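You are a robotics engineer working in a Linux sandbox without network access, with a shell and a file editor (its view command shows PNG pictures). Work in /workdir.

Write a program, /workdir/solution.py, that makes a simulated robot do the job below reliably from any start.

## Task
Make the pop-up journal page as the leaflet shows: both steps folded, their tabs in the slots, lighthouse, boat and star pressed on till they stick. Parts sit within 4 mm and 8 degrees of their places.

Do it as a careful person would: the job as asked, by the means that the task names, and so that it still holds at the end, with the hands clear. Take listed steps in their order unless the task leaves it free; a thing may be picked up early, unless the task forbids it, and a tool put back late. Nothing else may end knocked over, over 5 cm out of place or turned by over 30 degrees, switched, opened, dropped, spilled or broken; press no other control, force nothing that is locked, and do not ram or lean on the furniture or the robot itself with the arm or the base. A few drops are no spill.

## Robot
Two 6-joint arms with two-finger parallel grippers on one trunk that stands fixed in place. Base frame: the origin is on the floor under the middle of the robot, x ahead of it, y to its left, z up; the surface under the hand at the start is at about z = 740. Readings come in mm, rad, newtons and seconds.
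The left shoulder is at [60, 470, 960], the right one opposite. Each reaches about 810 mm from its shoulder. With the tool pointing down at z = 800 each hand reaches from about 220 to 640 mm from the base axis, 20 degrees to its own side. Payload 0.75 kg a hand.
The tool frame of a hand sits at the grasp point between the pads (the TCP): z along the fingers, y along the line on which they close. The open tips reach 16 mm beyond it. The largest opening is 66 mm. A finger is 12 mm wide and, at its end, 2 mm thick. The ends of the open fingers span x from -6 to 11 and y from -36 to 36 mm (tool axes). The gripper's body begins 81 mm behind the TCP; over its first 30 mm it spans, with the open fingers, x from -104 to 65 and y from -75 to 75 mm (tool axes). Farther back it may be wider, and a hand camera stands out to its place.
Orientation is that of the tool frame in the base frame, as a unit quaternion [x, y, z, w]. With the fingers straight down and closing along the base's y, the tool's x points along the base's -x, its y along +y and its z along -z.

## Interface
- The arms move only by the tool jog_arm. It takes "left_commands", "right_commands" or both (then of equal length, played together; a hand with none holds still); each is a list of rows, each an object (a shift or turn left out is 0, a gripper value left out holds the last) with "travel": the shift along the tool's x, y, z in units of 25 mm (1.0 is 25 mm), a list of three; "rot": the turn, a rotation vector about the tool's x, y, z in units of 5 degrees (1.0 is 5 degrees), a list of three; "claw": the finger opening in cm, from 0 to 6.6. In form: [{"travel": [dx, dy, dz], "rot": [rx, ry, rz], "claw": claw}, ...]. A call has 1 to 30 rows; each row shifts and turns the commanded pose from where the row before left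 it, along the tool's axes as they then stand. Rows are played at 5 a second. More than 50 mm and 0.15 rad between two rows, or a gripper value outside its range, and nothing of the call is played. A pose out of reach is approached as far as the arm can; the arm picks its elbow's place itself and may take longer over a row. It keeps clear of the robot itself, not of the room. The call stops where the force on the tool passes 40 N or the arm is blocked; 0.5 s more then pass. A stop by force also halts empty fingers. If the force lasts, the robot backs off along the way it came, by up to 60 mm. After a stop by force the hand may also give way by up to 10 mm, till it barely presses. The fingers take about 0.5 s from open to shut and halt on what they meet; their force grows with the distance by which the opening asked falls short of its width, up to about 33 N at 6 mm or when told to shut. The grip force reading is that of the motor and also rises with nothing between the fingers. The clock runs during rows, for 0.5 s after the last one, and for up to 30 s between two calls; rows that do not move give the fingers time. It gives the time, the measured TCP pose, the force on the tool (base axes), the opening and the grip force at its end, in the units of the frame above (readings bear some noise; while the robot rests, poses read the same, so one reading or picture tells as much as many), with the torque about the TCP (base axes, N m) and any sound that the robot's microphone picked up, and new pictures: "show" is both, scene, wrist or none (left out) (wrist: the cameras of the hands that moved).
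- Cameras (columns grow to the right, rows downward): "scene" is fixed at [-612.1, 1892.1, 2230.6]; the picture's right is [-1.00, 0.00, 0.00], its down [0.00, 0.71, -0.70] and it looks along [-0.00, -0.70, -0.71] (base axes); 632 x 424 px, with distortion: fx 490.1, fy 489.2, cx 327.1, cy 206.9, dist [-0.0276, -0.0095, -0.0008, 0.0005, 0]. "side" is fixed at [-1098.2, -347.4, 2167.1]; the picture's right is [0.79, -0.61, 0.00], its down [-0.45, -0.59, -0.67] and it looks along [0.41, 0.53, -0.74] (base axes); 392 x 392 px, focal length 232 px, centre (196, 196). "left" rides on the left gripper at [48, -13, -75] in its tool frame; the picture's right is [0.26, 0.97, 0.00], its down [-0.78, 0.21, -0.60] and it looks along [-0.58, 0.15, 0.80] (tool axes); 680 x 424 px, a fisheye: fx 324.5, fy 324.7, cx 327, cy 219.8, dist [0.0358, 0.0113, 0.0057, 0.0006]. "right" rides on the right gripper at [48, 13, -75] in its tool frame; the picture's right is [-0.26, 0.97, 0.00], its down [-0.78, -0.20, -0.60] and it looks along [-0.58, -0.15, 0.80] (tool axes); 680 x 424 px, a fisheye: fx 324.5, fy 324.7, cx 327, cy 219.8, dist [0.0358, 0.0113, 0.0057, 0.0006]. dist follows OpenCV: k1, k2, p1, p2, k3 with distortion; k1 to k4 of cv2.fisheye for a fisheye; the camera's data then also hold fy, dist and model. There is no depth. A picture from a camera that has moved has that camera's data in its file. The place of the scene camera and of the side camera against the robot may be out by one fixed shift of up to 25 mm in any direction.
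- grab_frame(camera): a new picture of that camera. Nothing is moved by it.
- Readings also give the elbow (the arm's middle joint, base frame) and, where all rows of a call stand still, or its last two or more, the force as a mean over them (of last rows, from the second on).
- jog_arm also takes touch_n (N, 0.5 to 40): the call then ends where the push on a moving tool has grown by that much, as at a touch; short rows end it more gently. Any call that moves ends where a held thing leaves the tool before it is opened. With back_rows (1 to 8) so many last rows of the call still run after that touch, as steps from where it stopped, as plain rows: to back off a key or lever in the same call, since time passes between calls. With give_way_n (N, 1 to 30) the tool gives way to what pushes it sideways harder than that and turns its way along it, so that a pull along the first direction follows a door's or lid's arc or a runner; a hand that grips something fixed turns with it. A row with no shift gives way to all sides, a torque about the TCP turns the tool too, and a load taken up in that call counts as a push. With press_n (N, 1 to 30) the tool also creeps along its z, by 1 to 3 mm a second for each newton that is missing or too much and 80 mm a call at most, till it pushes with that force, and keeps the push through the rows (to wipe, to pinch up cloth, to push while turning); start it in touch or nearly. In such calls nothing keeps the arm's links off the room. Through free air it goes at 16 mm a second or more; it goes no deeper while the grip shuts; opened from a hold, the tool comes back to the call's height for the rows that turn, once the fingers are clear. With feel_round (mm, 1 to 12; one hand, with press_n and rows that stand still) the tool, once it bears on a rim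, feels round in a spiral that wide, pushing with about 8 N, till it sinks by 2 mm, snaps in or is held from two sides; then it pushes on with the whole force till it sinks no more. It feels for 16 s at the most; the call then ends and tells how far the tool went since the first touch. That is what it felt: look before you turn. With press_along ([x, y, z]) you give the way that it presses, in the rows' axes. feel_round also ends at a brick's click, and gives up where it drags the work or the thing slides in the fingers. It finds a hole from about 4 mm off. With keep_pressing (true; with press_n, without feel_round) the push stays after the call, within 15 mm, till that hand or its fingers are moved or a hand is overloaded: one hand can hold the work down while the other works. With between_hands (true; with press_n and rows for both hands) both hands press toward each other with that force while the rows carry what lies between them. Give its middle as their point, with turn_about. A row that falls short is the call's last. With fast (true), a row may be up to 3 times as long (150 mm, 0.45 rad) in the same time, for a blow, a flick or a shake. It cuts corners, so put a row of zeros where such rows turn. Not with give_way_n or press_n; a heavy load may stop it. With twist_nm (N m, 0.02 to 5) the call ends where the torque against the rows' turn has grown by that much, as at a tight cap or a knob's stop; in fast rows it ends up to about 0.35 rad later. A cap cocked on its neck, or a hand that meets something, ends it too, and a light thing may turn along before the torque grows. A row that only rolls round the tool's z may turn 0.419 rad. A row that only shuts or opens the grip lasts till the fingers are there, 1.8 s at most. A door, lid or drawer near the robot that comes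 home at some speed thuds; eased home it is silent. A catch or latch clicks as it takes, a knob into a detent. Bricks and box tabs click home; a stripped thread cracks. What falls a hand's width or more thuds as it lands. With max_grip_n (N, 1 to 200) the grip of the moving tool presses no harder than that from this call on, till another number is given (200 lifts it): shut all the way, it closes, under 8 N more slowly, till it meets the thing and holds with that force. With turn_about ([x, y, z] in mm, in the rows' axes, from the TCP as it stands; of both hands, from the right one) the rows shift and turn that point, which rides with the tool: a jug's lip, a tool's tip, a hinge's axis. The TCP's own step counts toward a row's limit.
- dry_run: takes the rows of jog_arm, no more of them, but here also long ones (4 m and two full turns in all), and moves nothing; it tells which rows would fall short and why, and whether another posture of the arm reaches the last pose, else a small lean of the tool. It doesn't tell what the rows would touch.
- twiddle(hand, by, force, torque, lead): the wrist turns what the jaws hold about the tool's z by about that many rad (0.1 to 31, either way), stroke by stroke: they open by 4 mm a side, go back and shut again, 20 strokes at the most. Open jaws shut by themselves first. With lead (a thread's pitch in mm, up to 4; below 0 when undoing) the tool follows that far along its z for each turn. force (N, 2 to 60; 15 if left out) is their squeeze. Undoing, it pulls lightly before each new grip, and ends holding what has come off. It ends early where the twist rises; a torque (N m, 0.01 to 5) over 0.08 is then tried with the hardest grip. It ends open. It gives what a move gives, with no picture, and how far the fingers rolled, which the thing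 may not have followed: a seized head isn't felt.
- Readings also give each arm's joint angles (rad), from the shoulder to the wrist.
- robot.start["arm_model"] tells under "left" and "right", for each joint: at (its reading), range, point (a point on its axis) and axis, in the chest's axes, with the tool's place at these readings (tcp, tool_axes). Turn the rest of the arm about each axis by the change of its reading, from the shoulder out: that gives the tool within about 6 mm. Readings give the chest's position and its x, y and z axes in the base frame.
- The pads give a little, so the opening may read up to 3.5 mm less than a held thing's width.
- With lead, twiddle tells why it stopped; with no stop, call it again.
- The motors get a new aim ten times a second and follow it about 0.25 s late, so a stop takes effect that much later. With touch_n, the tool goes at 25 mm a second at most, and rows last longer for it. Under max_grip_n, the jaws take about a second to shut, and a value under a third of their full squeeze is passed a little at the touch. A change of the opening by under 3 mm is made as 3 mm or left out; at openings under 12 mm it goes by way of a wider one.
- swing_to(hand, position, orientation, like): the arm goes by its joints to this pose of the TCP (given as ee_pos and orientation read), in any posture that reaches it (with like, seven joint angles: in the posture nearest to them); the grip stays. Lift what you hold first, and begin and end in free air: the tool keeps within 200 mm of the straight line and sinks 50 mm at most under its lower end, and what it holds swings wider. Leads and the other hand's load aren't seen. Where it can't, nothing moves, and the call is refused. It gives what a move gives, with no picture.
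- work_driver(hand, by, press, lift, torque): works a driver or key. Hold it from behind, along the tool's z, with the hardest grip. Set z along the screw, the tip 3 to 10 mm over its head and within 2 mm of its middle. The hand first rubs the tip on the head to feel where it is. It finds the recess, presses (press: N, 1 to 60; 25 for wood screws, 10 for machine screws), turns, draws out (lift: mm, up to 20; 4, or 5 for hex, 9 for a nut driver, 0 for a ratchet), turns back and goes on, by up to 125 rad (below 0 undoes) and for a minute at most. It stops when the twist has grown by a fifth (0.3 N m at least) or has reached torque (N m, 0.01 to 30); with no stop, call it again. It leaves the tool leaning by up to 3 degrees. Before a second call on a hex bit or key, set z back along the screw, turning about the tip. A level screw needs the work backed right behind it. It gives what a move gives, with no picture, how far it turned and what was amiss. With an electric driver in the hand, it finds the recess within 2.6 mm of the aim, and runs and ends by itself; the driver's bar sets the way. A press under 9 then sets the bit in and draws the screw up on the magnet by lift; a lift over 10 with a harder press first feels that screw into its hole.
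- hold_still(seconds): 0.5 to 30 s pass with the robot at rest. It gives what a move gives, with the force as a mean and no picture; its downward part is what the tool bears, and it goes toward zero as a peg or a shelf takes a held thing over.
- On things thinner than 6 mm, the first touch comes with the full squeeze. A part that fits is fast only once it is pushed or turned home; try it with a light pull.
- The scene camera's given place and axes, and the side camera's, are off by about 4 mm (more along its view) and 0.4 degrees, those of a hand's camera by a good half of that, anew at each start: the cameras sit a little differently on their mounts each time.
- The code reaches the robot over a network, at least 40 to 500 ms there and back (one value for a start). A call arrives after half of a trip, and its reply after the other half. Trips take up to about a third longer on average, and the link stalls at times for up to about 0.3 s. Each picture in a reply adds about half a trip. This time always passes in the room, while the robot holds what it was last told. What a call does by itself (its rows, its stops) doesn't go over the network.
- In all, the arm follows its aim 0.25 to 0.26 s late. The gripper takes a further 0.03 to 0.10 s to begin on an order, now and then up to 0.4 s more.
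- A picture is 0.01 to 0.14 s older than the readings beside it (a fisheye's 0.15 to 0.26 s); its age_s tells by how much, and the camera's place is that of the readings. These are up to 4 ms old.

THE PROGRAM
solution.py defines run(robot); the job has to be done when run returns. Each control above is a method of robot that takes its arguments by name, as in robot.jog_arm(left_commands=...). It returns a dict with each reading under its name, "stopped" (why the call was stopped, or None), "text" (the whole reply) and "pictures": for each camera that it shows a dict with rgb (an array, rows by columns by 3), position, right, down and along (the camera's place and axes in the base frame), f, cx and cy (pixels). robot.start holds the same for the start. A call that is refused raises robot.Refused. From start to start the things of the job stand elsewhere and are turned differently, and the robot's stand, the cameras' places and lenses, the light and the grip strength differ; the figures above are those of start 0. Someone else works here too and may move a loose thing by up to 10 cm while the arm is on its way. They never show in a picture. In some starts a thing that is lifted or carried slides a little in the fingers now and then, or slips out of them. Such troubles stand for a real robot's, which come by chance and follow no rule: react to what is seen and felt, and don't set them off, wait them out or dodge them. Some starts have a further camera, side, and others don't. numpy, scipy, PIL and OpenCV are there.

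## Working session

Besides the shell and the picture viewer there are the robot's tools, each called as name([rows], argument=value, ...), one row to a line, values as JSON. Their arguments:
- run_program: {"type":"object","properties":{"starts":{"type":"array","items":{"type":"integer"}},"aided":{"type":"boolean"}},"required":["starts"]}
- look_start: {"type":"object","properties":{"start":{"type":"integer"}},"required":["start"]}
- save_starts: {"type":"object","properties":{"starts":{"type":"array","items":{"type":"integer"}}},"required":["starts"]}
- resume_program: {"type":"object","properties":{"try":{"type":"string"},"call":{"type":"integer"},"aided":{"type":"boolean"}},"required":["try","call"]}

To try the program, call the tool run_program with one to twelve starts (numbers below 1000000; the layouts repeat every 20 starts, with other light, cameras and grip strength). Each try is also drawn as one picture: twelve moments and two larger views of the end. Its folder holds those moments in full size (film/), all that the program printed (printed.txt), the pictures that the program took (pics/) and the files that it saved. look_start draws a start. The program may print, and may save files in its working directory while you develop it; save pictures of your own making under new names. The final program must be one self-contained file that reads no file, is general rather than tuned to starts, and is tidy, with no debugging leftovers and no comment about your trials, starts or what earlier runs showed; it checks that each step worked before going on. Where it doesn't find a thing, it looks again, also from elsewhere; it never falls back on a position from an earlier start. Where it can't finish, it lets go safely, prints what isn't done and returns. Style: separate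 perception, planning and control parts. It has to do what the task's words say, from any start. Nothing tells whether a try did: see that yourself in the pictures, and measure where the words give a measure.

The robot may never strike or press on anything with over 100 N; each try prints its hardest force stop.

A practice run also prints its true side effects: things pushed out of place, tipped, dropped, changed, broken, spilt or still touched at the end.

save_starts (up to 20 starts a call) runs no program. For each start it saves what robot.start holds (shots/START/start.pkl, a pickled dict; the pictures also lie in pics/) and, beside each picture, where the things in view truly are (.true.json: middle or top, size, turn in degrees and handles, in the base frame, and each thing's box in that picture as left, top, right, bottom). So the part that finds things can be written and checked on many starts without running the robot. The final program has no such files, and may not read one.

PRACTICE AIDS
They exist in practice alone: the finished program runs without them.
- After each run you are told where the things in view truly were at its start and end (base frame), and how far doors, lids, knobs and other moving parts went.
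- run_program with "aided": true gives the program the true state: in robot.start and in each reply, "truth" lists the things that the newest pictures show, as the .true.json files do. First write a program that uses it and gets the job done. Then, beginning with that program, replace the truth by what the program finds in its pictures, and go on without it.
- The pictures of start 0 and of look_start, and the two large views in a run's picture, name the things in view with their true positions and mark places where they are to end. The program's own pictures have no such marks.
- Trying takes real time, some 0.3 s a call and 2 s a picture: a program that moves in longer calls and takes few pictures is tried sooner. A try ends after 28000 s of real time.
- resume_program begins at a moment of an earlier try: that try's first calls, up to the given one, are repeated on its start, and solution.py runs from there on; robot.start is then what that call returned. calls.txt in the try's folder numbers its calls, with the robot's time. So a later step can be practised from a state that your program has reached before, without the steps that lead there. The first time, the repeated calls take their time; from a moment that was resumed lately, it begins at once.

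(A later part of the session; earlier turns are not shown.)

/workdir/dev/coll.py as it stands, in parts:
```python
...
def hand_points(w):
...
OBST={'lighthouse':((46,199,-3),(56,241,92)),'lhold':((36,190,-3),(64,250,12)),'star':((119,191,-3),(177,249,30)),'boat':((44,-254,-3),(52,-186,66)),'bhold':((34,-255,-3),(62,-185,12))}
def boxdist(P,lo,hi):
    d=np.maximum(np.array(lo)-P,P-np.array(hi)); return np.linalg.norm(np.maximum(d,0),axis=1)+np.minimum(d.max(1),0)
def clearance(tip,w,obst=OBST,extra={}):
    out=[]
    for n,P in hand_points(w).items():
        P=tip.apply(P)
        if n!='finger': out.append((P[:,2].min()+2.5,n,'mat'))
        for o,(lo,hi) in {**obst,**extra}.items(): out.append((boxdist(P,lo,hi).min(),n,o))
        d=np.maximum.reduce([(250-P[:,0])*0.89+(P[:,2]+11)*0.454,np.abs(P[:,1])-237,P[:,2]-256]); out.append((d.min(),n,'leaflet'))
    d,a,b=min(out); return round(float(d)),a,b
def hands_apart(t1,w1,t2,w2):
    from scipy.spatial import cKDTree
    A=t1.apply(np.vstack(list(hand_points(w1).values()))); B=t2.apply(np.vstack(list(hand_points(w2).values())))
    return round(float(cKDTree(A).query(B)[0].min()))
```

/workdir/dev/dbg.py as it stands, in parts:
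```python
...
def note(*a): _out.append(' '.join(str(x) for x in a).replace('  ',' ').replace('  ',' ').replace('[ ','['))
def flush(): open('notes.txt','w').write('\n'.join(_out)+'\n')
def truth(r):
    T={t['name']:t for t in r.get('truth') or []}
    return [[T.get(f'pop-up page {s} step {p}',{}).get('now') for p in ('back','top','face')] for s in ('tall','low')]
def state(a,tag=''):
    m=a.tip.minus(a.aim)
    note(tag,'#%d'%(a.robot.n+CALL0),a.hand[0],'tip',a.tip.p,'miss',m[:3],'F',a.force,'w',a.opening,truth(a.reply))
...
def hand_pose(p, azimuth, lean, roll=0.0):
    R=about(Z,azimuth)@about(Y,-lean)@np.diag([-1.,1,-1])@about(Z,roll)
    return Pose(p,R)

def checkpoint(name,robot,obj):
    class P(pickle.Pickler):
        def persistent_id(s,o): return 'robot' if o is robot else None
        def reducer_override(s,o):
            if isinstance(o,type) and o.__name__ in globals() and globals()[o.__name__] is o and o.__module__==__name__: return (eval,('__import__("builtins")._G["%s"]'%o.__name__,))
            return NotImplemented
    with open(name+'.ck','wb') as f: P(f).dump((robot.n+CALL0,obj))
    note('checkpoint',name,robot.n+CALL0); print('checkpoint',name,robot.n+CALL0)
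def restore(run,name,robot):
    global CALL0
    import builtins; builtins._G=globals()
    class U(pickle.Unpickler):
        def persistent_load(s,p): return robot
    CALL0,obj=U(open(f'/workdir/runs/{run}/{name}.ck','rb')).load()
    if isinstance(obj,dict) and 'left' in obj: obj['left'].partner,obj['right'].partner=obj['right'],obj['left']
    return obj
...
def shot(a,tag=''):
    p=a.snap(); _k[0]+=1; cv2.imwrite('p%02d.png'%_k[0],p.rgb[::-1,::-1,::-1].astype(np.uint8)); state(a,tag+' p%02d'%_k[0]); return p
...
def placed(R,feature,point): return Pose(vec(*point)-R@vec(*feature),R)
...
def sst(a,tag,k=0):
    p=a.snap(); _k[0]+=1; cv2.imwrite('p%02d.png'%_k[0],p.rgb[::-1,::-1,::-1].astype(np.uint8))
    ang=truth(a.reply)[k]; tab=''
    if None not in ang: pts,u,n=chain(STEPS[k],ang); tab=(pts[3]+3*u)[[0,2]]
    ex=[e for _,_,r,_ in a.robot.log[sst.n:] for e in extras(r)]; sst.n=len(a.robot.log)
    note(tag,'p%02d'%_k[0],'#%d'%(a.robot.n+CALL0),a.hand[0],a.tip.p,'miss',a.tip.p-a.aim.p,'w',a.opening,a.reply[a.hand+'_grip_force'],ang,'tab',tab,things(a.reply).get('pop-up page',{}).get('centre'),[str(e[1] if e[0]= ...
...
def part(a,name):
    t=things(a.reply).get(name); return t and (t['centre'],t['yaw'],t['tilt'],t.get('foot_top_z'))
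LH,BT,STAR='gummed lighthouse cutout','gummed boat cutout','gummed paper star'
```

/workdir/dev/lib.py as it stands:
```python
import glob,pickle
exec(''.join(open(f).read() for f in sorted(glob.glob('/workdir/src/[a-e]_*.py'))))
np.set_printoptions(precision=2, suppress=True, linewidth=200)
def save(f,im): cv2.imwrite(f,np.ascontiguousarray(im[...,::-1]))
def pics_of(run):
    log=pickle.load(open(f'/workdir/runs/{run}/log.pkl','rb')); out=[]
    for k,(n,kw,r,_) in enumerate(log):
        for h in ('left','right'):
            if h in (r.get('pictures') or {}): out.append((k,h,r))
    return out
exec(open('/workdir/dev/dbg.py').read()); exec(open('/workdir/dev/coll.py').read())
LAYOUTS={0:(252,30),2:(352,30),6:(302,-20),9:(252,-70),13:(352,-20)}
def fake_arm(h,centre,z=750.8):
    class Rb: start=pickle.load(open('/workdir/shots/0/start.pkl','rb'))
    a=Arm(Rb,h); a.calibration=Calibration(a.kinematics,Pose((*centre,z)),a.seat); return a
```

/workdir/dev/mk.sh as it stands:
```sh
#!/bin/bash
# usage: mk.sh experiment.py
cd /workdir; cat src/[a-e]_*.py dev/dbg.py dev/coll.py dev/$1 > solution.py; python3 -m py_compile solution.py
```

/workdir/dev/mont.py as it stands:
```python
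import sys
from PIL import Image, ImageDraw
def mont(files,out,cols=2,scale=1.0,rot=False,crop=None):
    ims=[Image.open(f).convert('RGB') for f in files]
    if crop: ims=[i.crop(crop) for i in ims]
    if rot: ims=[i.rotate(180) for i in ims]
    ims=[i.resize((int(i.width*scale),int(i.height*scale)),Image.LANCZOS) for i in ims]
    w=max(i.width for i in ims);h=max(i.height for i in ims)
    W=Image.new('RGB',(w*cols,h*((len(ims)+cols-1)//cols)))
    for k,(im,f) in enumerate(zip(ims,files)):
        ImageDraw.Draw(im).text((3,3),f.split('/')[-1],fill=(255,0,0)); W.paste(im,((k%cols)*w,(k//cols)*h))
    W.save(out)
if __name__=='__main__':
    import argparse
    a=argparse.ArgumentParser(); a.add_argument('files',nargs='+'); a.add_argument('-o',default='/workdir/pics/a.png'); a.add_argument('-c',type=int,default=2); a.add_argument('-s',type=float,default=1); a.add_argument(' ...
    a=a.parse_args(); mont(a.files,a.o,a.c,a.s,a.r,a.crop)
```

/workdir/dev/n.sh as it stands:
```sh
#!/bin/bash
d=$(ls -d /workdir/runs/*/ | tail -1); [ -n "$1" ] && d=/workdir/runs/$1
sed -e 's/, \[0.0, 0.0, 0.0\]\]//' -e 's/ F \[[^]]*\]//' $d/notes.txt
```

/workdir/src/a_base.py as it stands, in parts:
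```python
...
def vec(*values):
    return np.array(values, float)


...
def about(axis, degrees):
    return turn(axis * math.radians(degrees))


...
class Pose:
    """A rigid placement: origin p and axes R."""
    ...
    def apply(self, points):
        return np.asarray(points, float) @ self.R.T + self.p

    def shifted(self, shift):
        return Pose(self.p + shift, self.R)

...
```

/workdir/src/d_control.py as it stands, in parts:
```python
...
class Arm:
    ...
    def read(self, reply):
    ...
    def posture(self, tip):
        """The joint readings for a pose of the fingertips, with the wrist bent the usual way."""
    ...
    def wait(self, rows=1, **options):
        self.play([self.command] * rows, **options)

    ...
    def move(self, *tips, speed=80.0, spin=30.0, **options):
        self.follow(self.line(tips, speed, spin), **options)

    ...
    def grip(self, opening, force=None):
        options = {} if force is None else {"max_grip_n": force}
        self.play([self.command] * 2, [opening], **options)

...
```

resume_program(try="020_start0", call=274, aided=true)

```text
start 0: the program ran to its end; ended at 476 s after 48 calls; force stops 0; side effects: popup page is still touched; popup tower is still touched; picture: runs/021_start0/film.png
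truly, at the start (base frame, mm): gummed lighthouse cutout middle [302.0, 250.0, 796.0], turned -90.0 degrees; gummed boat cutout middle [300.0, -190.0, 783.0], turned -90.0 degrees; gummed paper star middle [400.0, 250.0, 779.0], turned -90.0 degrees; pop-up page low step back middle [341.0, -22.0, 750.0], turned to 0.1 degrees (shut 90.0, open 0.0); pop-up page middle [252.0, 30.0, 750.0], turned -90.0 degrees; pop-up page low step top middle [386.0, -22.0, 750.0], turned to 0.0 degrees (shut 90.0, open 0.0); pop-up project board middle [330.0, 30.0, 759.0], turned -90.0 degrees; pop-up page tall step back middle [348.0, 88.0, 750.0], turned to 0.1 degrees (shut 90.0, open 0.0); pop-up page low step face middle [431.0, -22.0, 750.0], turned to 0.0 degrees (shut 90.0, open 0.0); pop-up page tall step top middle [393.0, 88.0, 750.0], turned to 0.0 degrees (shut 90.0, open 0.0); pop-up page tall step face middle [438.0, 88.0, 750.0], turned to 0.0 degrees (shut 90.0, open 0.0); cotton cloth middle [498.0, 569.0, 759.0], its own corners [[570.0, 681.0, 755.0], [473.0, 645.0, 741.0], [364.0, 637.0, 741.0], [544.0, 463.0, 741.0]], 31% lying open; pop-up leaflet middle [613.0, 28.0, 873.0], turned -90.0 degrees
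truly, at the end (base frame, mm): gummed lighthouse cutout middle [286.0, 88.0, 847.0], turned -92.0 degrees; gummed boat cutout middle [301.0, -188.0, 783.0], turned -90.0 degrees; gummed paper star middle [401.0, 251.0, 779.0], turned -90.0 degrees; pop-up page middle [253.0, 33.0, 750.0], turned -90.0 degrees; pop-up project board middle [331.0, 31.0, 759.0], turned -90.0 degrees; pop-up page low step back middle [343.0, -19.0, 750.0], turned to -0.0 degrees (shut 90.0, open 0.0); pop-up page tall step top middle [306.0, 91.0, 802.0], turned to 92.6 degrees (shut 90.0, open 0.0); pop-up page tall step face middle [286.0, 91.0, 776.0], turned to 87.4 degrees (shut 90.0, open 0.0); pop-up page tall step back middle [324.0, 91.0, 776.0], turned to 87.6 degrees (shut 90.0, open 0.0); pop-up page low step top middle [388.0, -19.0, 750.0], turned to 0.0 degrees (shut 90.0, open 0.0); pop-up page low step face middle [432.0, -19.0, 750.0], turned to 0.0 degrees (shut 90.0, open 0.0); pop-up leaflet middle [613.0, 28.0, 873.0], turned -90.0 degrees
truly, parts that move: pop-up page low step back turns from 90 (shut) to 0 (open) degrees: 0.1 at the start, 0 to 0.1 on the way, -0 at the end; pop-up page low step top turns from 90 (shut) to 0 (open) degrees: 0 at the start, 0 to 0 on the way, 0 at the end; pop-up page tall step back turns from 90 (shut) to 0 (open) degrees: 0.1 at the start, 0.1 to 95.8 on the way, 87.6 at the end; pop-up page low step face turns from 90 (shut) to 0 (open) degrees: 0 at the start, 0 to 0 on the way, 0 at the end; pop-up page tall step top turns from 90 (shut) to 0 (open) degrees: 0 at the start, 0 to 93 on the way, 92.6 at the end; pop-up page tall step face turns from 90 (shut) to 0 (open) degrees: 0 at the start, 0 to 89.5 on the way, 87.4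 at the end
checkpoint before 303
checkpoint placed 322
```

```bash
cd /workdir; dev/n.sh
```

```text
behind p01 #277 l [103. 218.3 108.8] miss [3. -1.7 -1.2] w 66.0 0.0 [86.4, 93.0, 87.3] tab [32.2 -1.5] [253.0, 33.0, 750.0] 
  ([304.0, 252.0, 796.0], -90.0, 85, [749.0, 843.0])
above p02 #279 l [59.8 214.8 140.7] miss [-0.2 -0.2 0.7] w 66.0 0.0 [86.4, 93.0, 87.3] tab [32.2 -1.5] [253.0, 33.0, 750.0] 
  ([304.0, 252.0, 796.0], -90.0, 85, [749.0, 843.0])
over p03 #284 l [51.9 222. 100. ] miss [-0.1 0. -0. ] w 30.0 0.0 [86.4, 93.0, 87.2] tab [32.1 -1.5] [253.0, 33.0, 750.0] 
  ([304.0, 252.0, 796.0], -90.0, 85, [749.0, 843.0])
round p04 #290 l [51.5 222.8 70.3] miss [-0.5 0.8 0.3] w 30.0 0.0 [86.4, 92.9, 87.2] tab [32. -1.4] [253.0, 33.0, 750.0] 
  ([304.0, 252.0, 796.0], -90.0, 85, [749.0, 843.0])
held p05 #293 l [50.2 223.2 70.5] miss [-1.8 1.2 0.5] w 0.8 28.8 [86.4, 92.9, 87.2] tab [32. -1.4] [253.0, 33.0, 750.0] 
  ([302.0, 251.0, 797.0], -90.0, 89, [750.0, 844.0])
lifted p06 #295 l [52.5 223.1 100.5] miss [0.5 1.1 0.5] w 0.8 29.5 [86.4, 92.9, 87.2] tab [32. -1.4] [253.0, 33.0, 750.0] 
  ([304.0, 251.0, 826.0], -90.0, 90, [779.0, 874.0])
before p07 #302 l [21.3 59.3 74.6] miss [1.3 -0.7 -0.4] w 0.8 29.0 [86.4, 92.9, 87.2] tab [32. -1.4] [253.0, 33.0, 750.0] 
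  ([273.0, 87.0, 801.0], -90.0, 90, [754.0, 848.0])
 p08 #303 r tip [29.5 -18.3 4.1] miss [4.5 3.1 0.8] w 66.0 [[86.4, 92.9, 87.2], [-0.0, 0.0, 0.0]]
checkpoint before 303
in p09 #305 l [25.8 59.9 73.2] miss [-0.2 -0.1 0.2] w 0.8 29.0 [86.4, 92.9, 87.2] tab [32. -1.4] [253.0, 33.0, 750.0] 
  ([277.0, 88.0, 799.0], -90.0, 90, [752.0, 847.0])
in p10 #307 l [28.8 60. 73.8] miss [-0.2 0. 0.8] w 0.8 29.0 [86.4, 92.9, 87.2] tab [32. -1.4] [253.0, 33.0, 750.0] 
  ([280.0, 88.0, 800.0], -90.0, 90, [753.0, 847.0])
in p11 #309 l [30.7 59.4 74. ] miss [-0.3 -0.6 1. ] w 0.8 29.3 [86.4, 92.9, 87.2] tab [32. -1.4] [253.0, 33.0, 750.0] 
  ([282.0, 87.0, 800.0], -90.0, 90, [753.0, 847.0])
in p12 #311 l [32.3 59.3 73. ] miss [-0.7 -0.7 -0. ] w 0.8 29.1 [87.3, 92.8, 87.2] tab [32. -2.] [253.0, 33.0, 750.0] 
  ([283.0, 88.0, 799.0], -90.0, 89, [752.0, 846.0])
in p13 #313 l [33. 59.2 72.8] miss [-2. -0.8 -0.2] w 0.8 29.7 [87.7, 92.6, 87.3] tab [31.9 -2.1] [253.0, 33.0, 750.0] 
  ([284.0, 87.0, 799.0], -90.0, 89, [752.0, 846.0])
in p14 #315 l [34. 59. 72.9] miss [-4. -1. -0.1] w 0.8 28.7 [87.7, 92.6, 87.4] tab [32. -2.1] [253.0, 33.0, 750.0] 
  ([285.0, 87.0, 799.0], -90.0, 88, [752.0, 846.0])
 p15 #316 r tip [29.6 -18.3 4.1] miss [4.6 3.1 0.8] w 66.0 [[87.7, 92.6, 87.4], [-0.0, 0.0, 0.0]]
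open p16 #319 l [32.4 62.4 72.2] miss [0.4 2.4 -0.8] w 20.0 0.2 [87.6, 92.6, 87.4] tab [32. -2.] [253.0, 33.0, 750.0] 
  ([285.0, 90.0, 799.0], -90.0, 78, [753.0, 845.0])
up p17 #321 l [31.9 61.4 119.8] miss [-0.1 1.4 -0.2] w 20.0 0.1 [87.6, 92.6, 87.4] tab [32. -2.] [253.0, 33.0, 750.0] 
  ([286.0, 89.0, 846.0], -92.0, 80, [800.0, 893.0])
 p18 #322 r tip [29.7 -18.3 4.1] miss [4.7 3.1 0.8] w 66.0 [[87.6, 92.6, 87.4], [-0.0, 0.0, 0.0]]
checkpoint placed 322
```

```bash
cd /workdir; python3 dev/mont.py runs/021_start0/p{01,02,04,05,07,08,14,16,18}.png -c 3 -s 0.75
```

```text
(no output)
```

View /workdir/pics/a.png

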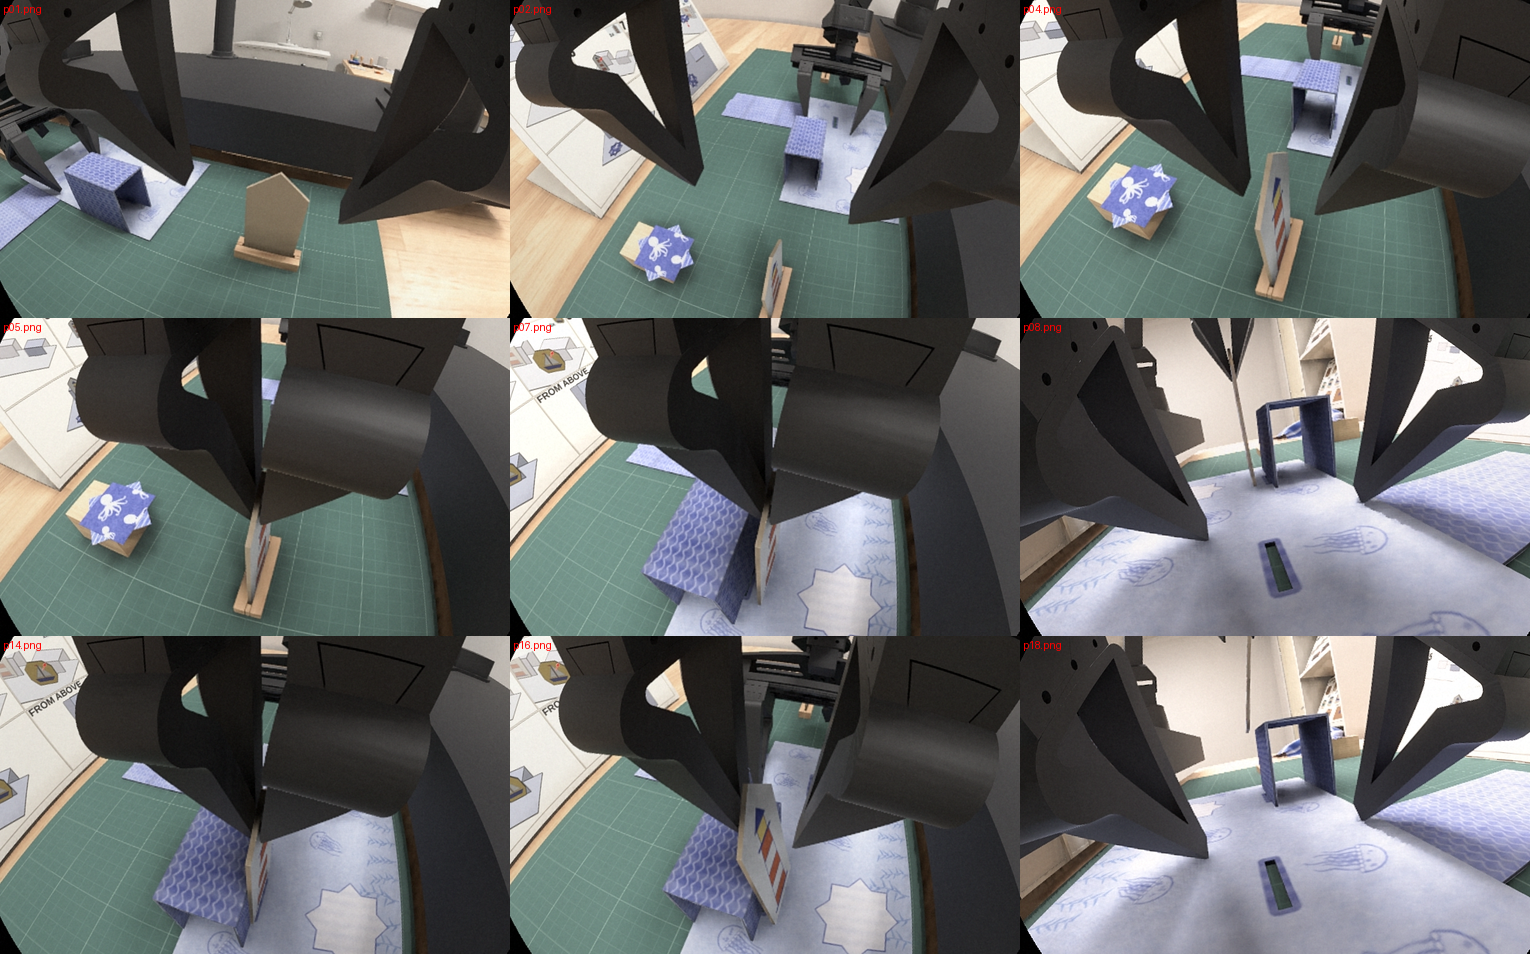

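```bash
cd /workdir; cat > dev/e18.py <<'E'
def body(robot):
    arms=restore('021_start0','before',robot); L,R=arms['left'],arms['right']
    def st(tag): sst(L,tag); note('       ',part(L,LH),L.force)
    RL=about(Y,2)@hand_pose((0,0,0),-90,10).R
    def at(x,y,z): return Pose((x,y,z),RL)
    L.move(at(28,62,72),speed=20); st('near')
    for f in (3,6,10):
        L.move(at(33.5,62,72),speed=10,push=(f,0,0)); st('push%d'%f); L.wait(8); st('held')
        L.move(at(29,62,72),speed=10); st('pull')
    L.move(at(33.5,62,72),speed=10); L.grip(14); st('open'); shot(R)
    checkpoint('open',robot,arms)
    L.move(at(34,62,80),speed=10); st('up'); L.move(at(34,62,120)); st('up'); shot(R)
    checkpoint('placed',robot,arms)
E
dev/mk.sh e18.py
```

```text
(no output)
```

resume_program(try="021_start0", call=303, aided=true)

```text
start 0: the program ran to its end; ended at 494 s after 30 calls; force stops 0; side effects: popup page is still touched; popup tower is still touched; picture: runs/022_start0/film.png
truly, at the start (base frame, mm): gummed lighthouse cutout middle [302.0, 250.0, 796.0], turned -90.0 degrees; gummed boat cutout middle [300.0, -190.0, 783.0], turned -90.0 degrees; gummed paper star middle [400.0, 250.0, 779.0], turned -90.0 degrees; pop-up page low step back middle [341.0, -22.0, 750.0], turned to 0.1 degrees (shut 90.0, open 0.0); pop-up page middle [252.0, 30.0, 750.0], turned -90.0 degrees; pop-up page low step top middle [386.0, -22.0, 750.0], turned to 0.0 degrees (shut 90.0, open 0.0); pop-up project board middle [330.0, 30.0, 759.0], turned -90.0 degrees; pop-up page tall step back middle [348.0, 88.0, 750.0], turned to 0.1 degrees (shut 90.0, open 0.0); pop-up page low step face middle [431.0, -22.0, 750.0], turned to 0.0 degrees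 (shut 90.0, open 0.0); pop-up page tall step top middle [393.0, 88.0, 750.0], turned to 0.0 degrees (shut 90.0, open 0.0); pop-up page tall step face middle [438.0, 88.0, 750.0], turned to 0.0 degrees (shut 90.0, open 0.0); cotton cloth middle [498.0, 569.0, 759.0], its own corners [[570.0, 681.0, 755.0], [473.0, 645.0, 741.0], [364.0, 637.0, 741.0], [544.0, 463.0, 741.0]], 31% lying open; pop-up leaflet middle [613.0, 28.0, 873.0], turned -90.0 degrees
truly, at the end (base frame, mm): gummed lighthouse cutout middle [291.0, 90.0, 849.0], turned -90.0 degrees; gummed boat cutout middle [301.0, -188.0, 783.0], turned -90.0 degrees; gummed paper star middle [401.0, 251.0, 779.0], turned -90.0 degrees; pop-up page middle [253.0, 33.0, 750.0], turned -90.0 degrees; pop-up project board middle [331.0, 32.0, 759.0], turned -90.0 degrees; pop-up page low step back middle [343.0, -19.0, 750.0], turned to 0.0 degrees (shut 90.0, open 0.0); pop-up page tall step face middle [337.0, 91.0, 830.0], turned to 53.7 degrees (shut 90.0, open 0.0); pop-up page tall step back middle [345.0, 91.0, 765.0], turned to 35.5 degrees (shut 90.0, open 0.0); pop-up page low step top middle [388.0, -19.0, 750.0], turned to 0.0 degrees (shut 90.0, open 0.0); pop-up page tall step top middle [363.0, 91.0, 799.0], turned to 62.8 degrees (shut 90.0, open 0.0); pop-up page low step face middle [432.0, -19.0, 750.0], turned to 0.0 degrees (shut 90.0, open 0.0); pop-up leaflet middle [613.0, 28.0, 873.0], turned -90.0 degrees
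truly, parts that move: pop-up page low step back turns from 90 (shut) to 0 (open) degrees: 0.1 at the start, 0 to 0.1 on the way, 0 at the end; pop-up page low step top turns from 90 (shut) to 0 (open) degrees: 0 at the start, 0 to 0 on the way, 0 at the end; pop-up page tall step back turns from 90 (shut) to 0 (open) degrees: 0.1 at the start, 0.1 to 86.4 on the way, 35.5 at the end; pop-up page low step face turns from 90 (shut) to 0 (open) degrees: 0 at the start, 0 to 0 on the way, 0 at the end; pop-up page tall step top turns from 90 (shut) to 0 (open) degrees: 0 at the start, 0 to 106.6 on the way, 62.8 at the end; pop-up page tall step face turns from 90 (shut) to 0 (open) degrees: 0 at the start, 0 to 100.8 on the way, 53.7 at the end
checkpoint open 328
checkpoint placed 333
```

```bash
cd /workdir; dev/n.sh
```

```text
near p01 #305 l [27.9 61.6 72.2] miss [-0.1 -0.4 0.2] w 0.8 29.6 [86.4, 92.9, 87.2] tab [32. -1.4] [253.0, 33.0, 750.0] 
  ([278.0, 90.0, 798.0], -90.0, 88, [751.0, 845.0]) [-2.8 3. 0.9]
push3 p02 #307 l [37.5 63.6 72.6] miss [4. 1.6 0.6] w 0.8 28.9 [85.1, 93.7, 87.5] tab [33. -1.2] [253.0, 33.0, 750.0] 
  ([287.0, 92.0, 799.0], -90.0, 86, [752.0, 846.0]) [-4.6 4. 2.5]
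held p03 #309 l [37.9 63.4 72.8] miss [4.4 1.4 0.8] w 0.8 28.5 [84.9, 93.7, 87.4] tab [32.9 -1. ] [253.0, 33.0, 750.0] 
  ([288.0, 92.0, 799.0], -90.0, 86, [752.0, 846.0]) [-5.2 3.6 4. ]
pull p04 #311 l [28.3 62.5 72.1] miss [-0.7 0.5 0.1] w 0.8 29.3 [85.4, 93.7, 87.4] tab [32.9 -1.4] [253.0, 33.0, 750.0] 
  ([279.0, 90.0, 798.0], -90.0, 88, [751.0, 845.0]) [2.1 -3. -2. ]
push6 p05 #313 l [58.1 68.7 75.6] miss [24.6 6.7 3.6] w 1.2 15.7 [61.0, 106.4, 100.0] tab [55.7 -0.1] [253.0, 33.0, 750.0] 
  ([308.0, 97.0, 802.0], -88.0, 87, [755.0, 849.0]) [-2.8 3. 1.3]
held p06 #315 l [58.5 68.7 75.7] miss [25. 6.7 3.7] w 1.2 16.0 [60.3, 106.6, 100.8] tab [56.6 -0.1] [253.0, 33.0, 750.0] 
  ([309.0, 97.0, 802.0], -88.0, 88, [755.0, 849.0]) [-2. 1.1 0.3]
pull p07 #318 l [26.9 64.4 73.4] miss [-2.1 2.4 1.4] w 1.2 14.8 [65.6, 90.7, 76.1] tab [24.3 19.7] [253.0, 33.0, 750.0] 
  ([277.0, 93.0, 799.0], -90.0, 87, [752.0, 847.0]) [0.3 -0.9 -1.7]
push10 p08 #320 l [76.1 77. 78.2] miss [42.6 15. 6.2] w 1.2 15.4 [20.5, 63.1, 63.3] tab [78.5 84. ] [253.0, 33.0, 750.0] 
  ([328.0, 105.0, 804.0], -86.0, 90, [757.0, 851.0]) [-2.7 2.8 -0.5]
held p09 #322 l [77. 76.8 78.5] miss [43.5 14.8 6.5] w 1.2 15.4 [20.2, 62.8, 63.3] tab [79.3 84.2] [253.0, 33.0, 750.0] 
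  ([329.0, 105.0, 804.0], -86.0, 90, [757.0, 851.0]) [-1.8 3.2 0.2]
pull p10 #324 l [30.1 62.5 72.2] miss [1.1 0.5 0.2] w 1.2 16.0 [35.5, 62.8, 53.7] tab [60.1 91.8] [253.0, 33.0, 750.0] 
  ([281.0, 91.0, 798.0], -90.0, 89, [751.0, 846.0]) [1.4 -3.7 -0.5]
open p11 #327 l [31.9 61.6 72.3] miss [-1.6 -0.4 0.3] w 14.0 0.1 [35.5, 62.8, 53.7] tab [60.1 91.8] [253.0, 33.0, 750.0] 
  ([288.0, 90.0, 798.0], -90.0, 86, [751.0, 845.0]) [-1.2 0.9 0.7]
 p12 #328 r tip [29.8 -18.2 4.2] miss [4.8 3.2 0.9] w 66.0 [[35.5, 62.8, 53.7]
checkpoint open 328
up p13 #330 l [34.6 62.1 81. ] miss [0.6 0.1 1. ] w 14.0 0.1 [35.5, 62.8, 53.7] tab [60.1 91.8] [253.0, 33.0, 750.0] 
  ([291.0, 90.0, 807.0], -90.0, 88, [760.0, 854.0]) [0. 0.3 -2. ]
up p14 #332 l [34.3 62.5 123. ] miss [0.3 0.5 3. ] w 14.0 0.0 [35.5, 62.8, 53.7] tab [60.1 91.8] [253.0, 33.0, 750.0] 
  ([291.0, 90.0, 849.0], -90.0, 88, [802.0, 896.0]) [-0.1 -0.3 -2.2]
 p15 #333 r tip [29.8 -18.2 4.2] miss [4.8 3.2 0.9] w 66.0 [[35.5, 62.8, 53.7]
checkpoint placed 333
```

```bash
cd /workdir; cat > dev/t10.py <<'E'
exec(open('/workdir/dev/lib.py').read())
TS={'tall':((31,24,0),(71,92,52))}; LS={'low':((17,-88,0),(71,-16,38))}; LHP={'lh':((29,37,0),(31,79,94))}; BP={'bt':((15,-86,0),(17,-18,68))}
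def reach(h,t):
    o=[]
    for lay in (0,9,2,13):
        a=fake_arm(h,LAYOUTS[lay]); q=a.posture(t); o.append('--' if q is None else '%.1f/%.1f/%.1f'%(q[2],q[3],q[4]))
    return ' '.join(o)
def body(t,w):
    P=t.apply(np.vstack(list(hand_points(w).values())))+(252,0,750.8); return round(boxdist(P,(-300,-600,700),(150,600,833)).min())
O=dict(OBST); O.pop('lighthouse')
for l1 in (30,45,60):
    p=hand_pose((30,62,72),-90,l1); print('pinch',l1,reach('left',p),'| pick',reach('left',hand_pose((50,224,70),-90,l1)),clearance(p,2,O,TS))
    for l2 in (30,40,45):
        s=hand_pose((50,47,25),90,l2); print('   squeeze',l2,hands_apart(p,2,s,42),clearance(s,42,O,LS),reach('right',s))
O.pop('boat')
for l1 in (30,45,60):
    p=hand_pose((16,-58,50),90,l1); print('pinch boat',l1,reach('right',p),'| pick',reach('right',hand_pose((48,-226,48),90,l1)),clearance(p,2,O,LS),body(p,2))
    for az,l2,roll in ((-130,35,0),(-150,35,0),(180,30,0),(-130,45,0),(-130,35,-50),(-130,35,40)):
        s=hand_pose((74,-45,30),az,l2,roll); print('   back',az,l2,roll,hands_apart(p,2,s,0),clearance(s,0,O,{**TS,**LHP}),reach('left',s))
E
python3 dev/t10.py
```

```text
pinch 30 2.1/0.8/0.5 1.7/0.5/0.5 1.8/0.7/0.6 1.6/0.6/0.7 | pick 2.4/0.9/0.6 2.2/0.9/0.5 2.1/0.8/0.7 2.0/0.8/0.7 (17, 'finger', 'tall')
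   squeeze 30 2 (30, 'cam', 'low') 1.4/0.5/0.6 1.8/0.8/0.4 1.0/0.4/0.8 1.3/0.5/0.7
   squeeze 40 3 (13, 'cam', 'low') 1.5/1.0/0.4 1.9/1.4/0.4 1.2/0.8/0.6 1.4/0.9/0.6
   squeeze 45 6 (4, 'cam', 'low') 1.6/1.3/0.4 2.0/1.7/0.5 1.2/1.0/0.6 1.5/1.2/0.6
pinch 45 2.2/1.6/0.5 1.9/1.4/0.4 1.9/1.3/0.6 1.8/1.2/0.6 | pick 2.5/1.4/0.8 2.3/1.5/0.6 2.1/1.1/0.9 2.1/1.2/0.8 (16, 'finger', 'tall')
   squeeze 30 4 (30, 'cam', 'low') 1.4/0.5/0.6 1.8/0.8/0.4 1.0/0.4/0.8 1.3/0.5/0.7
   squeeze 40 23 (13, 'cam', 'low') 1.5/1.0/0.4 1.9/1.4/0.4 1.2/0.8/0.6 1.4/0.9/0.6
   squeeze 45 26 (4, 'cam', 'low') 1.6/1.3/0.4 2.0/1.7/0.5 1.2/1.0/0.6 1.5/1.2/0.6
pinch 60 2.3/2.0/0.8 2.0/2.1/0.7 2.0/1.7/0.8 1.9/1.7/0.8 | pick 2.5/1.5/1.0 2.4/1.8/0.9 2.1/1.4/1.1 2.1/1.5/1.0 (15, 'finger', 'tall')
   squeeze 30 16 (30, 'cam', 'low') 1.4/0.5/0.6 1.8/0.8/0.4 1.0/0.4/0.8 1.3/0.5/0.7
   squeeze 40 24 (13, 'cam', 'low') 1.5/1.0/0.4 1.9/1.4/0.4 1.2/0.8/0.6 1.4/0.9/0.6
   squeeze 45 28 (4, 'cam', 'low') 1.6/1.3/0.4 2.0/1.7/0.5 1.2/1.0/0.6 1.5/1.2/0.6
pinch boat 30 1.9/0.7/0.4 2.2/1.0/0.4 1.6/0.6/0.6 1.8/0.7/0.6 | pick 2.3/1.0/0.5 2.5/1.0/0.6 2.0/0.8/0.7 2.1/0.8/0.7 (9, 'finger', 'low') 55
   back -130 35 0 3 (22, 'rail', 'lh') 1.3/0.7/1.1 -- 0.6/0.6/1.4 --
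   back -150 35 0 2 (40, 'finger', 'tall') 0.9/0.6/1.4 -- -- --
   back 180 30 0 2 (54, 'finger', 'tall') -- -- -- --
   back -130 45 0 9 (21, 'finger', 'tall') 1.3/0.9/1.1 -- -- --
   back -130 35 -50 19 (31, 'cam', 'tall') 1.2/0.7/1.1 -- -- --
   back -130 35 40 2 (21, 'rail', 'lh') 1.3/0.7/1.0 -- 0.7/0.6/1.4 --
pinch boat 45 2.1/1.7/0.4 2.4/1.8/0.6 1.8/1.3/0.6 1.9/1.4/0.6 | pick 2.4/1.6/0.7 2.5/1.3/0.8 2.1/1.3/0.8 2.1/1.2/0.8 (8, 'finger', 'low') 46
   back -130 35 0 11 (22, 'rail', 'lh') 1.3/0.7/1.1 -- 0.6/0.6/1.4 --
   back -150 35 0 11 (40, 'finger', 'tall') 0.9/0.6/1.4 -- -- --
   back 180 30 0 3 (54, 'finger', 'tall') -- -- -- --
   back -130 45 0 31 (21, 'finger', 'tall') 1.3/0.9/1.1 -- -- --
   back -130 35 -50 32 (31, 'cam', 'tall') 1.2/0.7/1.1 -- -- --
   back -130 35 40 20 (21, 'rail', 'lh') 1.3/0.7/1.0 -- 0.7/0.6/1.4 --
pinch boat 60 2.2/2.2/0.7 2.4/2.1/0.9 1.9/1.8/0.8 2.0/1.8/0.8 | pick 2.4/1.8/1.0 2.5/1.4/1.1 2.1/1.5/1.0 2.1/1.4/1.1 (7, 'finger', 'low') 43
   back -130 35 0 33 (22, 'rail', 'lh') 1.3/0.7/1.1 -- 0.6/0.6/1.4 --
   back -150 35 0 26 (40, 'finger', 'tall') 0.9/0.6/1.4 -- -- --
   back 180 30 0 2 (54, 'finger', 'tall') -- -- -- --
   back -130 45 0 53 (21, 'finger', 'tall') 1.3/0.9/1.1 -- -- --
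   back -130 35 -50 52 (31, 'cam', 'tall') 1.2/0.7/1.1 -- -- --
   back -130 35 40 46 (21, 'rail', 'lh') 1.3/0.7/1.0 -- 0.7/0.6/1.4 --
```

```bash
cd /workdir; cat > dev/e18.py <<'E'
def body(robot):
    arms=restore('021_start0','before',robot); L,R=arms['left'],arms['right']
    def st(tag): sst(L,tag); note('       ',part(L,LH),L.force)
    def at(x,tilt,z=0.8,y=62): return placed(about(Y,tilt)@hand_pose((0,0,0),-90,10).R,hand_pose((0,0,0),-90,10).R.T@vec(0,0,-71),(x,y,z))
    L.move(at(26,0),speed=20); st('near')
    for f,tilt in ((2,-1),(3,-3),(5,-5),(7,-7)):
        L.move(at(31.5,tilt),speed=10,push=(f,0,0)); L.wait(8); st('push%d'%f)
        L.move(at(25,0),speed=10); st('pull')
    L.move(at(31.3,2),speed=10,push=(1,0,-3)); st('stand'); L.grip(8); st('open'); shot(R)
    checkpoint('open',robot,arms)
    for dx,dz in ((0,-4),(2,-6),(4,-8),(8,-8),(8,30)):
        L.move(at(31.3,2).shifted((dx,0,dz)),speed=10); st('peel')
    shot(R)
    checkpoint('placed',robot,arms)
E
dev/mk.sh e18.py
```

```text
(no output)
```

resume_program(try="021_start0", call=303, aided=true)

```text
start 0: the program ran to its end; ended at 514 s after 42 calls; force stops 0; side effects: popup page is still touched; popup tower is still touched; picture: runs/023_start0/film.png
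truly, at the start (base frame, mm): gummed lighthouse cutout middle [302.0, 250.0, 796.0], turned -90.0 degrees; gummed boat cutout middle [300.0, -190.0, 783.0], turned -90.0 degrees; gummed paper star middle [400.0, 250.0, 779.0], turned -90.0 degrees; pop-up page low step back middle [341.0, -22.0, 750.0], turned to 0.1 degrees (shut 90.0, open 0.0); pop-up page middle [252.0, 30.0, 750.0], turned -90.0 degrees; pop-up page low step top middle [386.0, -22.0, 750.0], turned to 0.0 degrees (shut 90.0, open 0.0); pop-up project board middle [330.0, 30.0, 759.0], turned -90.0 degrees; pop-up page tall step back middle [348.0, 88.0, 750.0], turned to 0.1 degrees (shut 90.0, open 0.0); pop-up page low step face middle [431.0, -22.0, 750.0], turned to 0.0 degrees (shut 90.0, open 0.0); pop-up page tall step top middle [393.0, 88.0, 750.0], turned to 0.0 degrees (shut 90.0, open 0.0); pop-up page tall step face middle [438.0, 88.0, 750.0], turned to 0.0 degrees (shut 90.0, open 0.0); cotton cloth middle [498.0, 569.0, 759.0], its own corners [[570.0, 681.0, 755.0], [473.0, 645.0, 741.0], [364.0, 637.0, 741.0], [544.0, 463.0, 741.0]], 31% lying open; pop-up leaflet middle [613.0, 28.0, 873.0], turned -90.0 degrees
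truly, at the end (base frame, mm): gummed lighthouse cutout middle [282.0, 93.0, 827.0], turned -93.0 degrees; gummed boat cutout middle [301.0, -188.0, 783.0], turned -90.0 degrees; gummed paper star middle [401.0, 252.0, 779.0], turned -90.0 degrees; pop-up page middle [254.0, 33.0, 750.0], turned -90.0 degrees; pop-up project board middle [331.0, 32.0, 759.0], turned -90.0 degrees; pop-up page tall step top middle [323.0, 91.0, 807.0], turned to 84.3 degrees (shut 90.0, open 0.0); pop-up page low step back middle [343.0, -19.0, 750.0], turned to -0.0 degrees (shut 90.0, open 0.0); pop-up page tall step face middle [285.0, 91.0, 799.0], turned to 62.5 degrees (shut 90.0, open 0.0); pop-up page tall step back middle [332.0, 91.0, 775.0], turned to 71.4 degrees (shut 90.0, open 0.0); pop-up page low step top middle [388.0, -19.0, 750.0], turned to 0.0 degrees (shut 90.0, open 0.0); pop-up page low step face middle [433.0, -18.0, 750.0], turned to 0.0 degrees (shut 90.0, open 0.0); pop-up leaflet middle [613.0, 28.0, 873.0], turned -90.0 degrees
truly, parts that move: pop-up page low step back turns from 90 (shut) to 0 (open) degrees: 0.1 at the start, -0 to 0.1 on the way, -0 at the end; pop-up page low step top turns from 90 (shut) to 0 (open) degrees: 0 at the start, 0 to 0 on the way, 0 at the end; pop-up page tall step back turns from 90 (shut) to 0 (open) degrees: 0.1 at the start, 0.1 to 98.6 on the way, 71.4 at the end; pop-up page low step face turns from 90 (shut) to 0 (open) degrees: 0 at the start, 0 to 0 on the way, 0 at the end; pop-up page tall step top turns from 90 (shut) to 0 (open) degrees: 0 at the start, 0 to 93 on the way, 84.3 at the end; pop-up page tall step face turns from 90 (shut) to 0 (open) degrees: 0 at the start, 0 to 89.7 on the way, 62.5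 at the end
checkpoint open 330
checkpoint placed 345
```

```bash
cd /workdir; dev/n.sh
```

```text
near p01 #305 l [26.7 61.2 72.1] miss [0.7 -0.8 0.3] w 0.8 29.6 [86.4, 92.9, 87.2] tab [32. -1.4] [253.0, 33.0, 750.0] 
  ([278.0, 89.0, 798.0], -90.0, 90, [751.0, 845.0]) [-2.8 3.1 1.1]
push2 p02 #308 l [34.2 62.3 72. ] miss [3.9 0.3 0.2] w 0.8 29.3 [86.5, 93.0, 88.2] tab [33. -1.6] [253.0, 33.0, 750.0] 
  ([285.0, 90.0, 798.0], -90.0, 89, [751.0, 845.0]) [-4.2 1.4 1. ]
pull p03 #310 l [25.4 61.9 72.1] miss [0.4 -0.1 0.3] w 1.2 16.5 [86.5, 92.9, 88.2] tab [33. -1.6] [253.0, 33.0, 750.0] 
  ([277.0, 90.0, 798.0], -90.0, 90, [751.0, 845.0]) [2.4 -2.1 -0.3]
push3 p04 #313 l [33.6 64.3 72.2] miss [5.8 2.3 0.5] w 1.6 17.0 [88.2, 91.6, 89.5] tab [33. -1.8] [253.0, 33.0, 750.0] 
  ([285.0, 92.0, 798.0], -90.0, 89, [751.0, 845.0]) [1.7 -3.4 -5.6]
pull p05 #315 l [26.5 63. 72.2] miss [1.5 1. 0.4] w 1.2 15.9 [88.3, 91.6, 89.5] tab [33. -1.9] [253.0, 33.0, 750.0] 
  ([278.0, 91.0, 798.0], -90.0, 90, [751.0, 845.0]) [-2.2 3. 0.4]
push5 p06 #318 l [35. 64.4 72.4] miss [9.7 2.4 0.9] w 2.0 16.5 [87.5, 91.7, 89.5] tab [33.1 -1.4] [253.0, 33.0, 750.0] 
  ([285.0, 92.0, 799.0], -90.0, 89, [751.0, 846.0]) [-1. -5. -2.6]
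pull p07 #320 l [24.4 62.1 72.3] miss [-0.6 0.1 0.5] w 1.2 14.9 [87.5, 91.7, 89.5] tab [33.1 -1.4] [253.0, 33.0, 750.0] 
  ([276.0, 90.0, 798.0], -90.0, 90, [751.0, 845.0]) [-2.1 3.4 0.8]
push7 p08 #323 l [36.7 64.2 73.5] miss [13.9 2.2 2.2] w 2.4 17.5 [85.8, 91.5, 89.7] tab [33.1 -0.2] [254.0, 33.0, 750.0] 
  ([286.0, 92.0, 799.0], -90.0, 88, [752.0, 846.0]) [-0.7 -6. -2.9]
pull p09 #325 l [29.3 64.2 72.5] miss [4.3 2.2 0.7] w 1.2 13.5 [85.9, 91.5, 89.7] tab [33.1 -0.2] [254.0, 33.0, 750.0] 
  ([282.0, 93.0, 798.0], -89.0, 93, [751.0, 846.0]) [-0.5 4.7 3.5]
stand p10 #327 l [36.7 63.8 72.6] miss [2.9 1.8 0.8] w 1.2 13.2 [85.9, 91.4, 89.7] tab [33. -0.2] [254.0, 33.0, 750.0] 
  ([287.0, 92.0, 798.0], -90.0, 87, [751.0, 846.0]) [-3.1 5.2 3.3]
open p11 #329 l [35.8 63.3 73.2] miss [2. 1.3 1.5] w 8.0 0.3 [98.5, 77.0, 70.0] tab [2.5 5.3] [254.0, 33.0, 750.0] 
  ([274.0, 93.0, 800.0], -90.0, 66, [757.0, 844.0]) [-0.3 1.2 0.3]
 p12 #330 r tip [30. -17.9 4.2] miss [4.9 3.5 0.9] w 66.0 [[98.5, 77.0, 69.9], [-0.0, 0.0, 0.0]]
checkpoint open 330
peel p13 #332 l [35.2 63.8 68.4] miss [1.4 1.8 0.7] w 8.4 0.4 [98.6, 84.2, 63.0] tab [2.5 0.3] [254.0, 33.0, 750.0] 
  ([274.0, 93.0, 796.0], -90.0, 66, [752.0, 839.0]) [-0.5 -0.1 1.6]
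peel p14 #335 l [38.5 61.5 67.9] miss [2.7 -0.5 2.1] w 8.0 2.2 [95.6, 88.1, 61.3] tab [4.6 0.4] [254.0, 33.0, 750.0] 
  ([276.0, 93.0, 795.0], -90.0, 65, [752.0, 839.0]) [-2.3 2.6 0.5]
peel p15 #337 l [40. 61.8 67.1] miss [2.2 -0.2 3.4] w 8.4 3.4 [94.6, 89.9, 59.5] tab [4.7 0.3] [254.0, 33.0, 750.0] 
  ([277.0, 93.0, 795.0], -90.0, 64, [752.0, 838.0]) [-2.4 3.9 2.5]
peel p16 #339 l [42.2 61.7 66.1] miss [0.4 -0.3 2.3] w 8.8 4.3 [93.2, 92.4, 56.7] tab [4.6 0.4] [254.0, 33.0, 750.0] 
  ([278.0, 93.0, 794.0], -90.0, 62, [752.0, 837.0]) [-2.9 3.2 4.6]
peel p17 #343 l [43.8 63.5 99.8] miss [2.1 1.5 -1.9] w 7.6 0.9 [71.8, 84.4, 62.6] tab [10.2 30.6] [254.0, 33.0, 750.0] ['stopped in row 5 (left hand): the held thing left the tool; ']
  ([282.0, 94.0, 827.0], -93.0, 66, [783.0, 870.0]) [-0.1 -0.4 -1.9]
 p18 #345 r tip [30.6 -18. 4.2] miss [5.6 3.4 1. ] w 66.0 [[71.4, 84.3, 62.5], [-0.0, 0.0, 0.0]]
checkpoint placed 345
```

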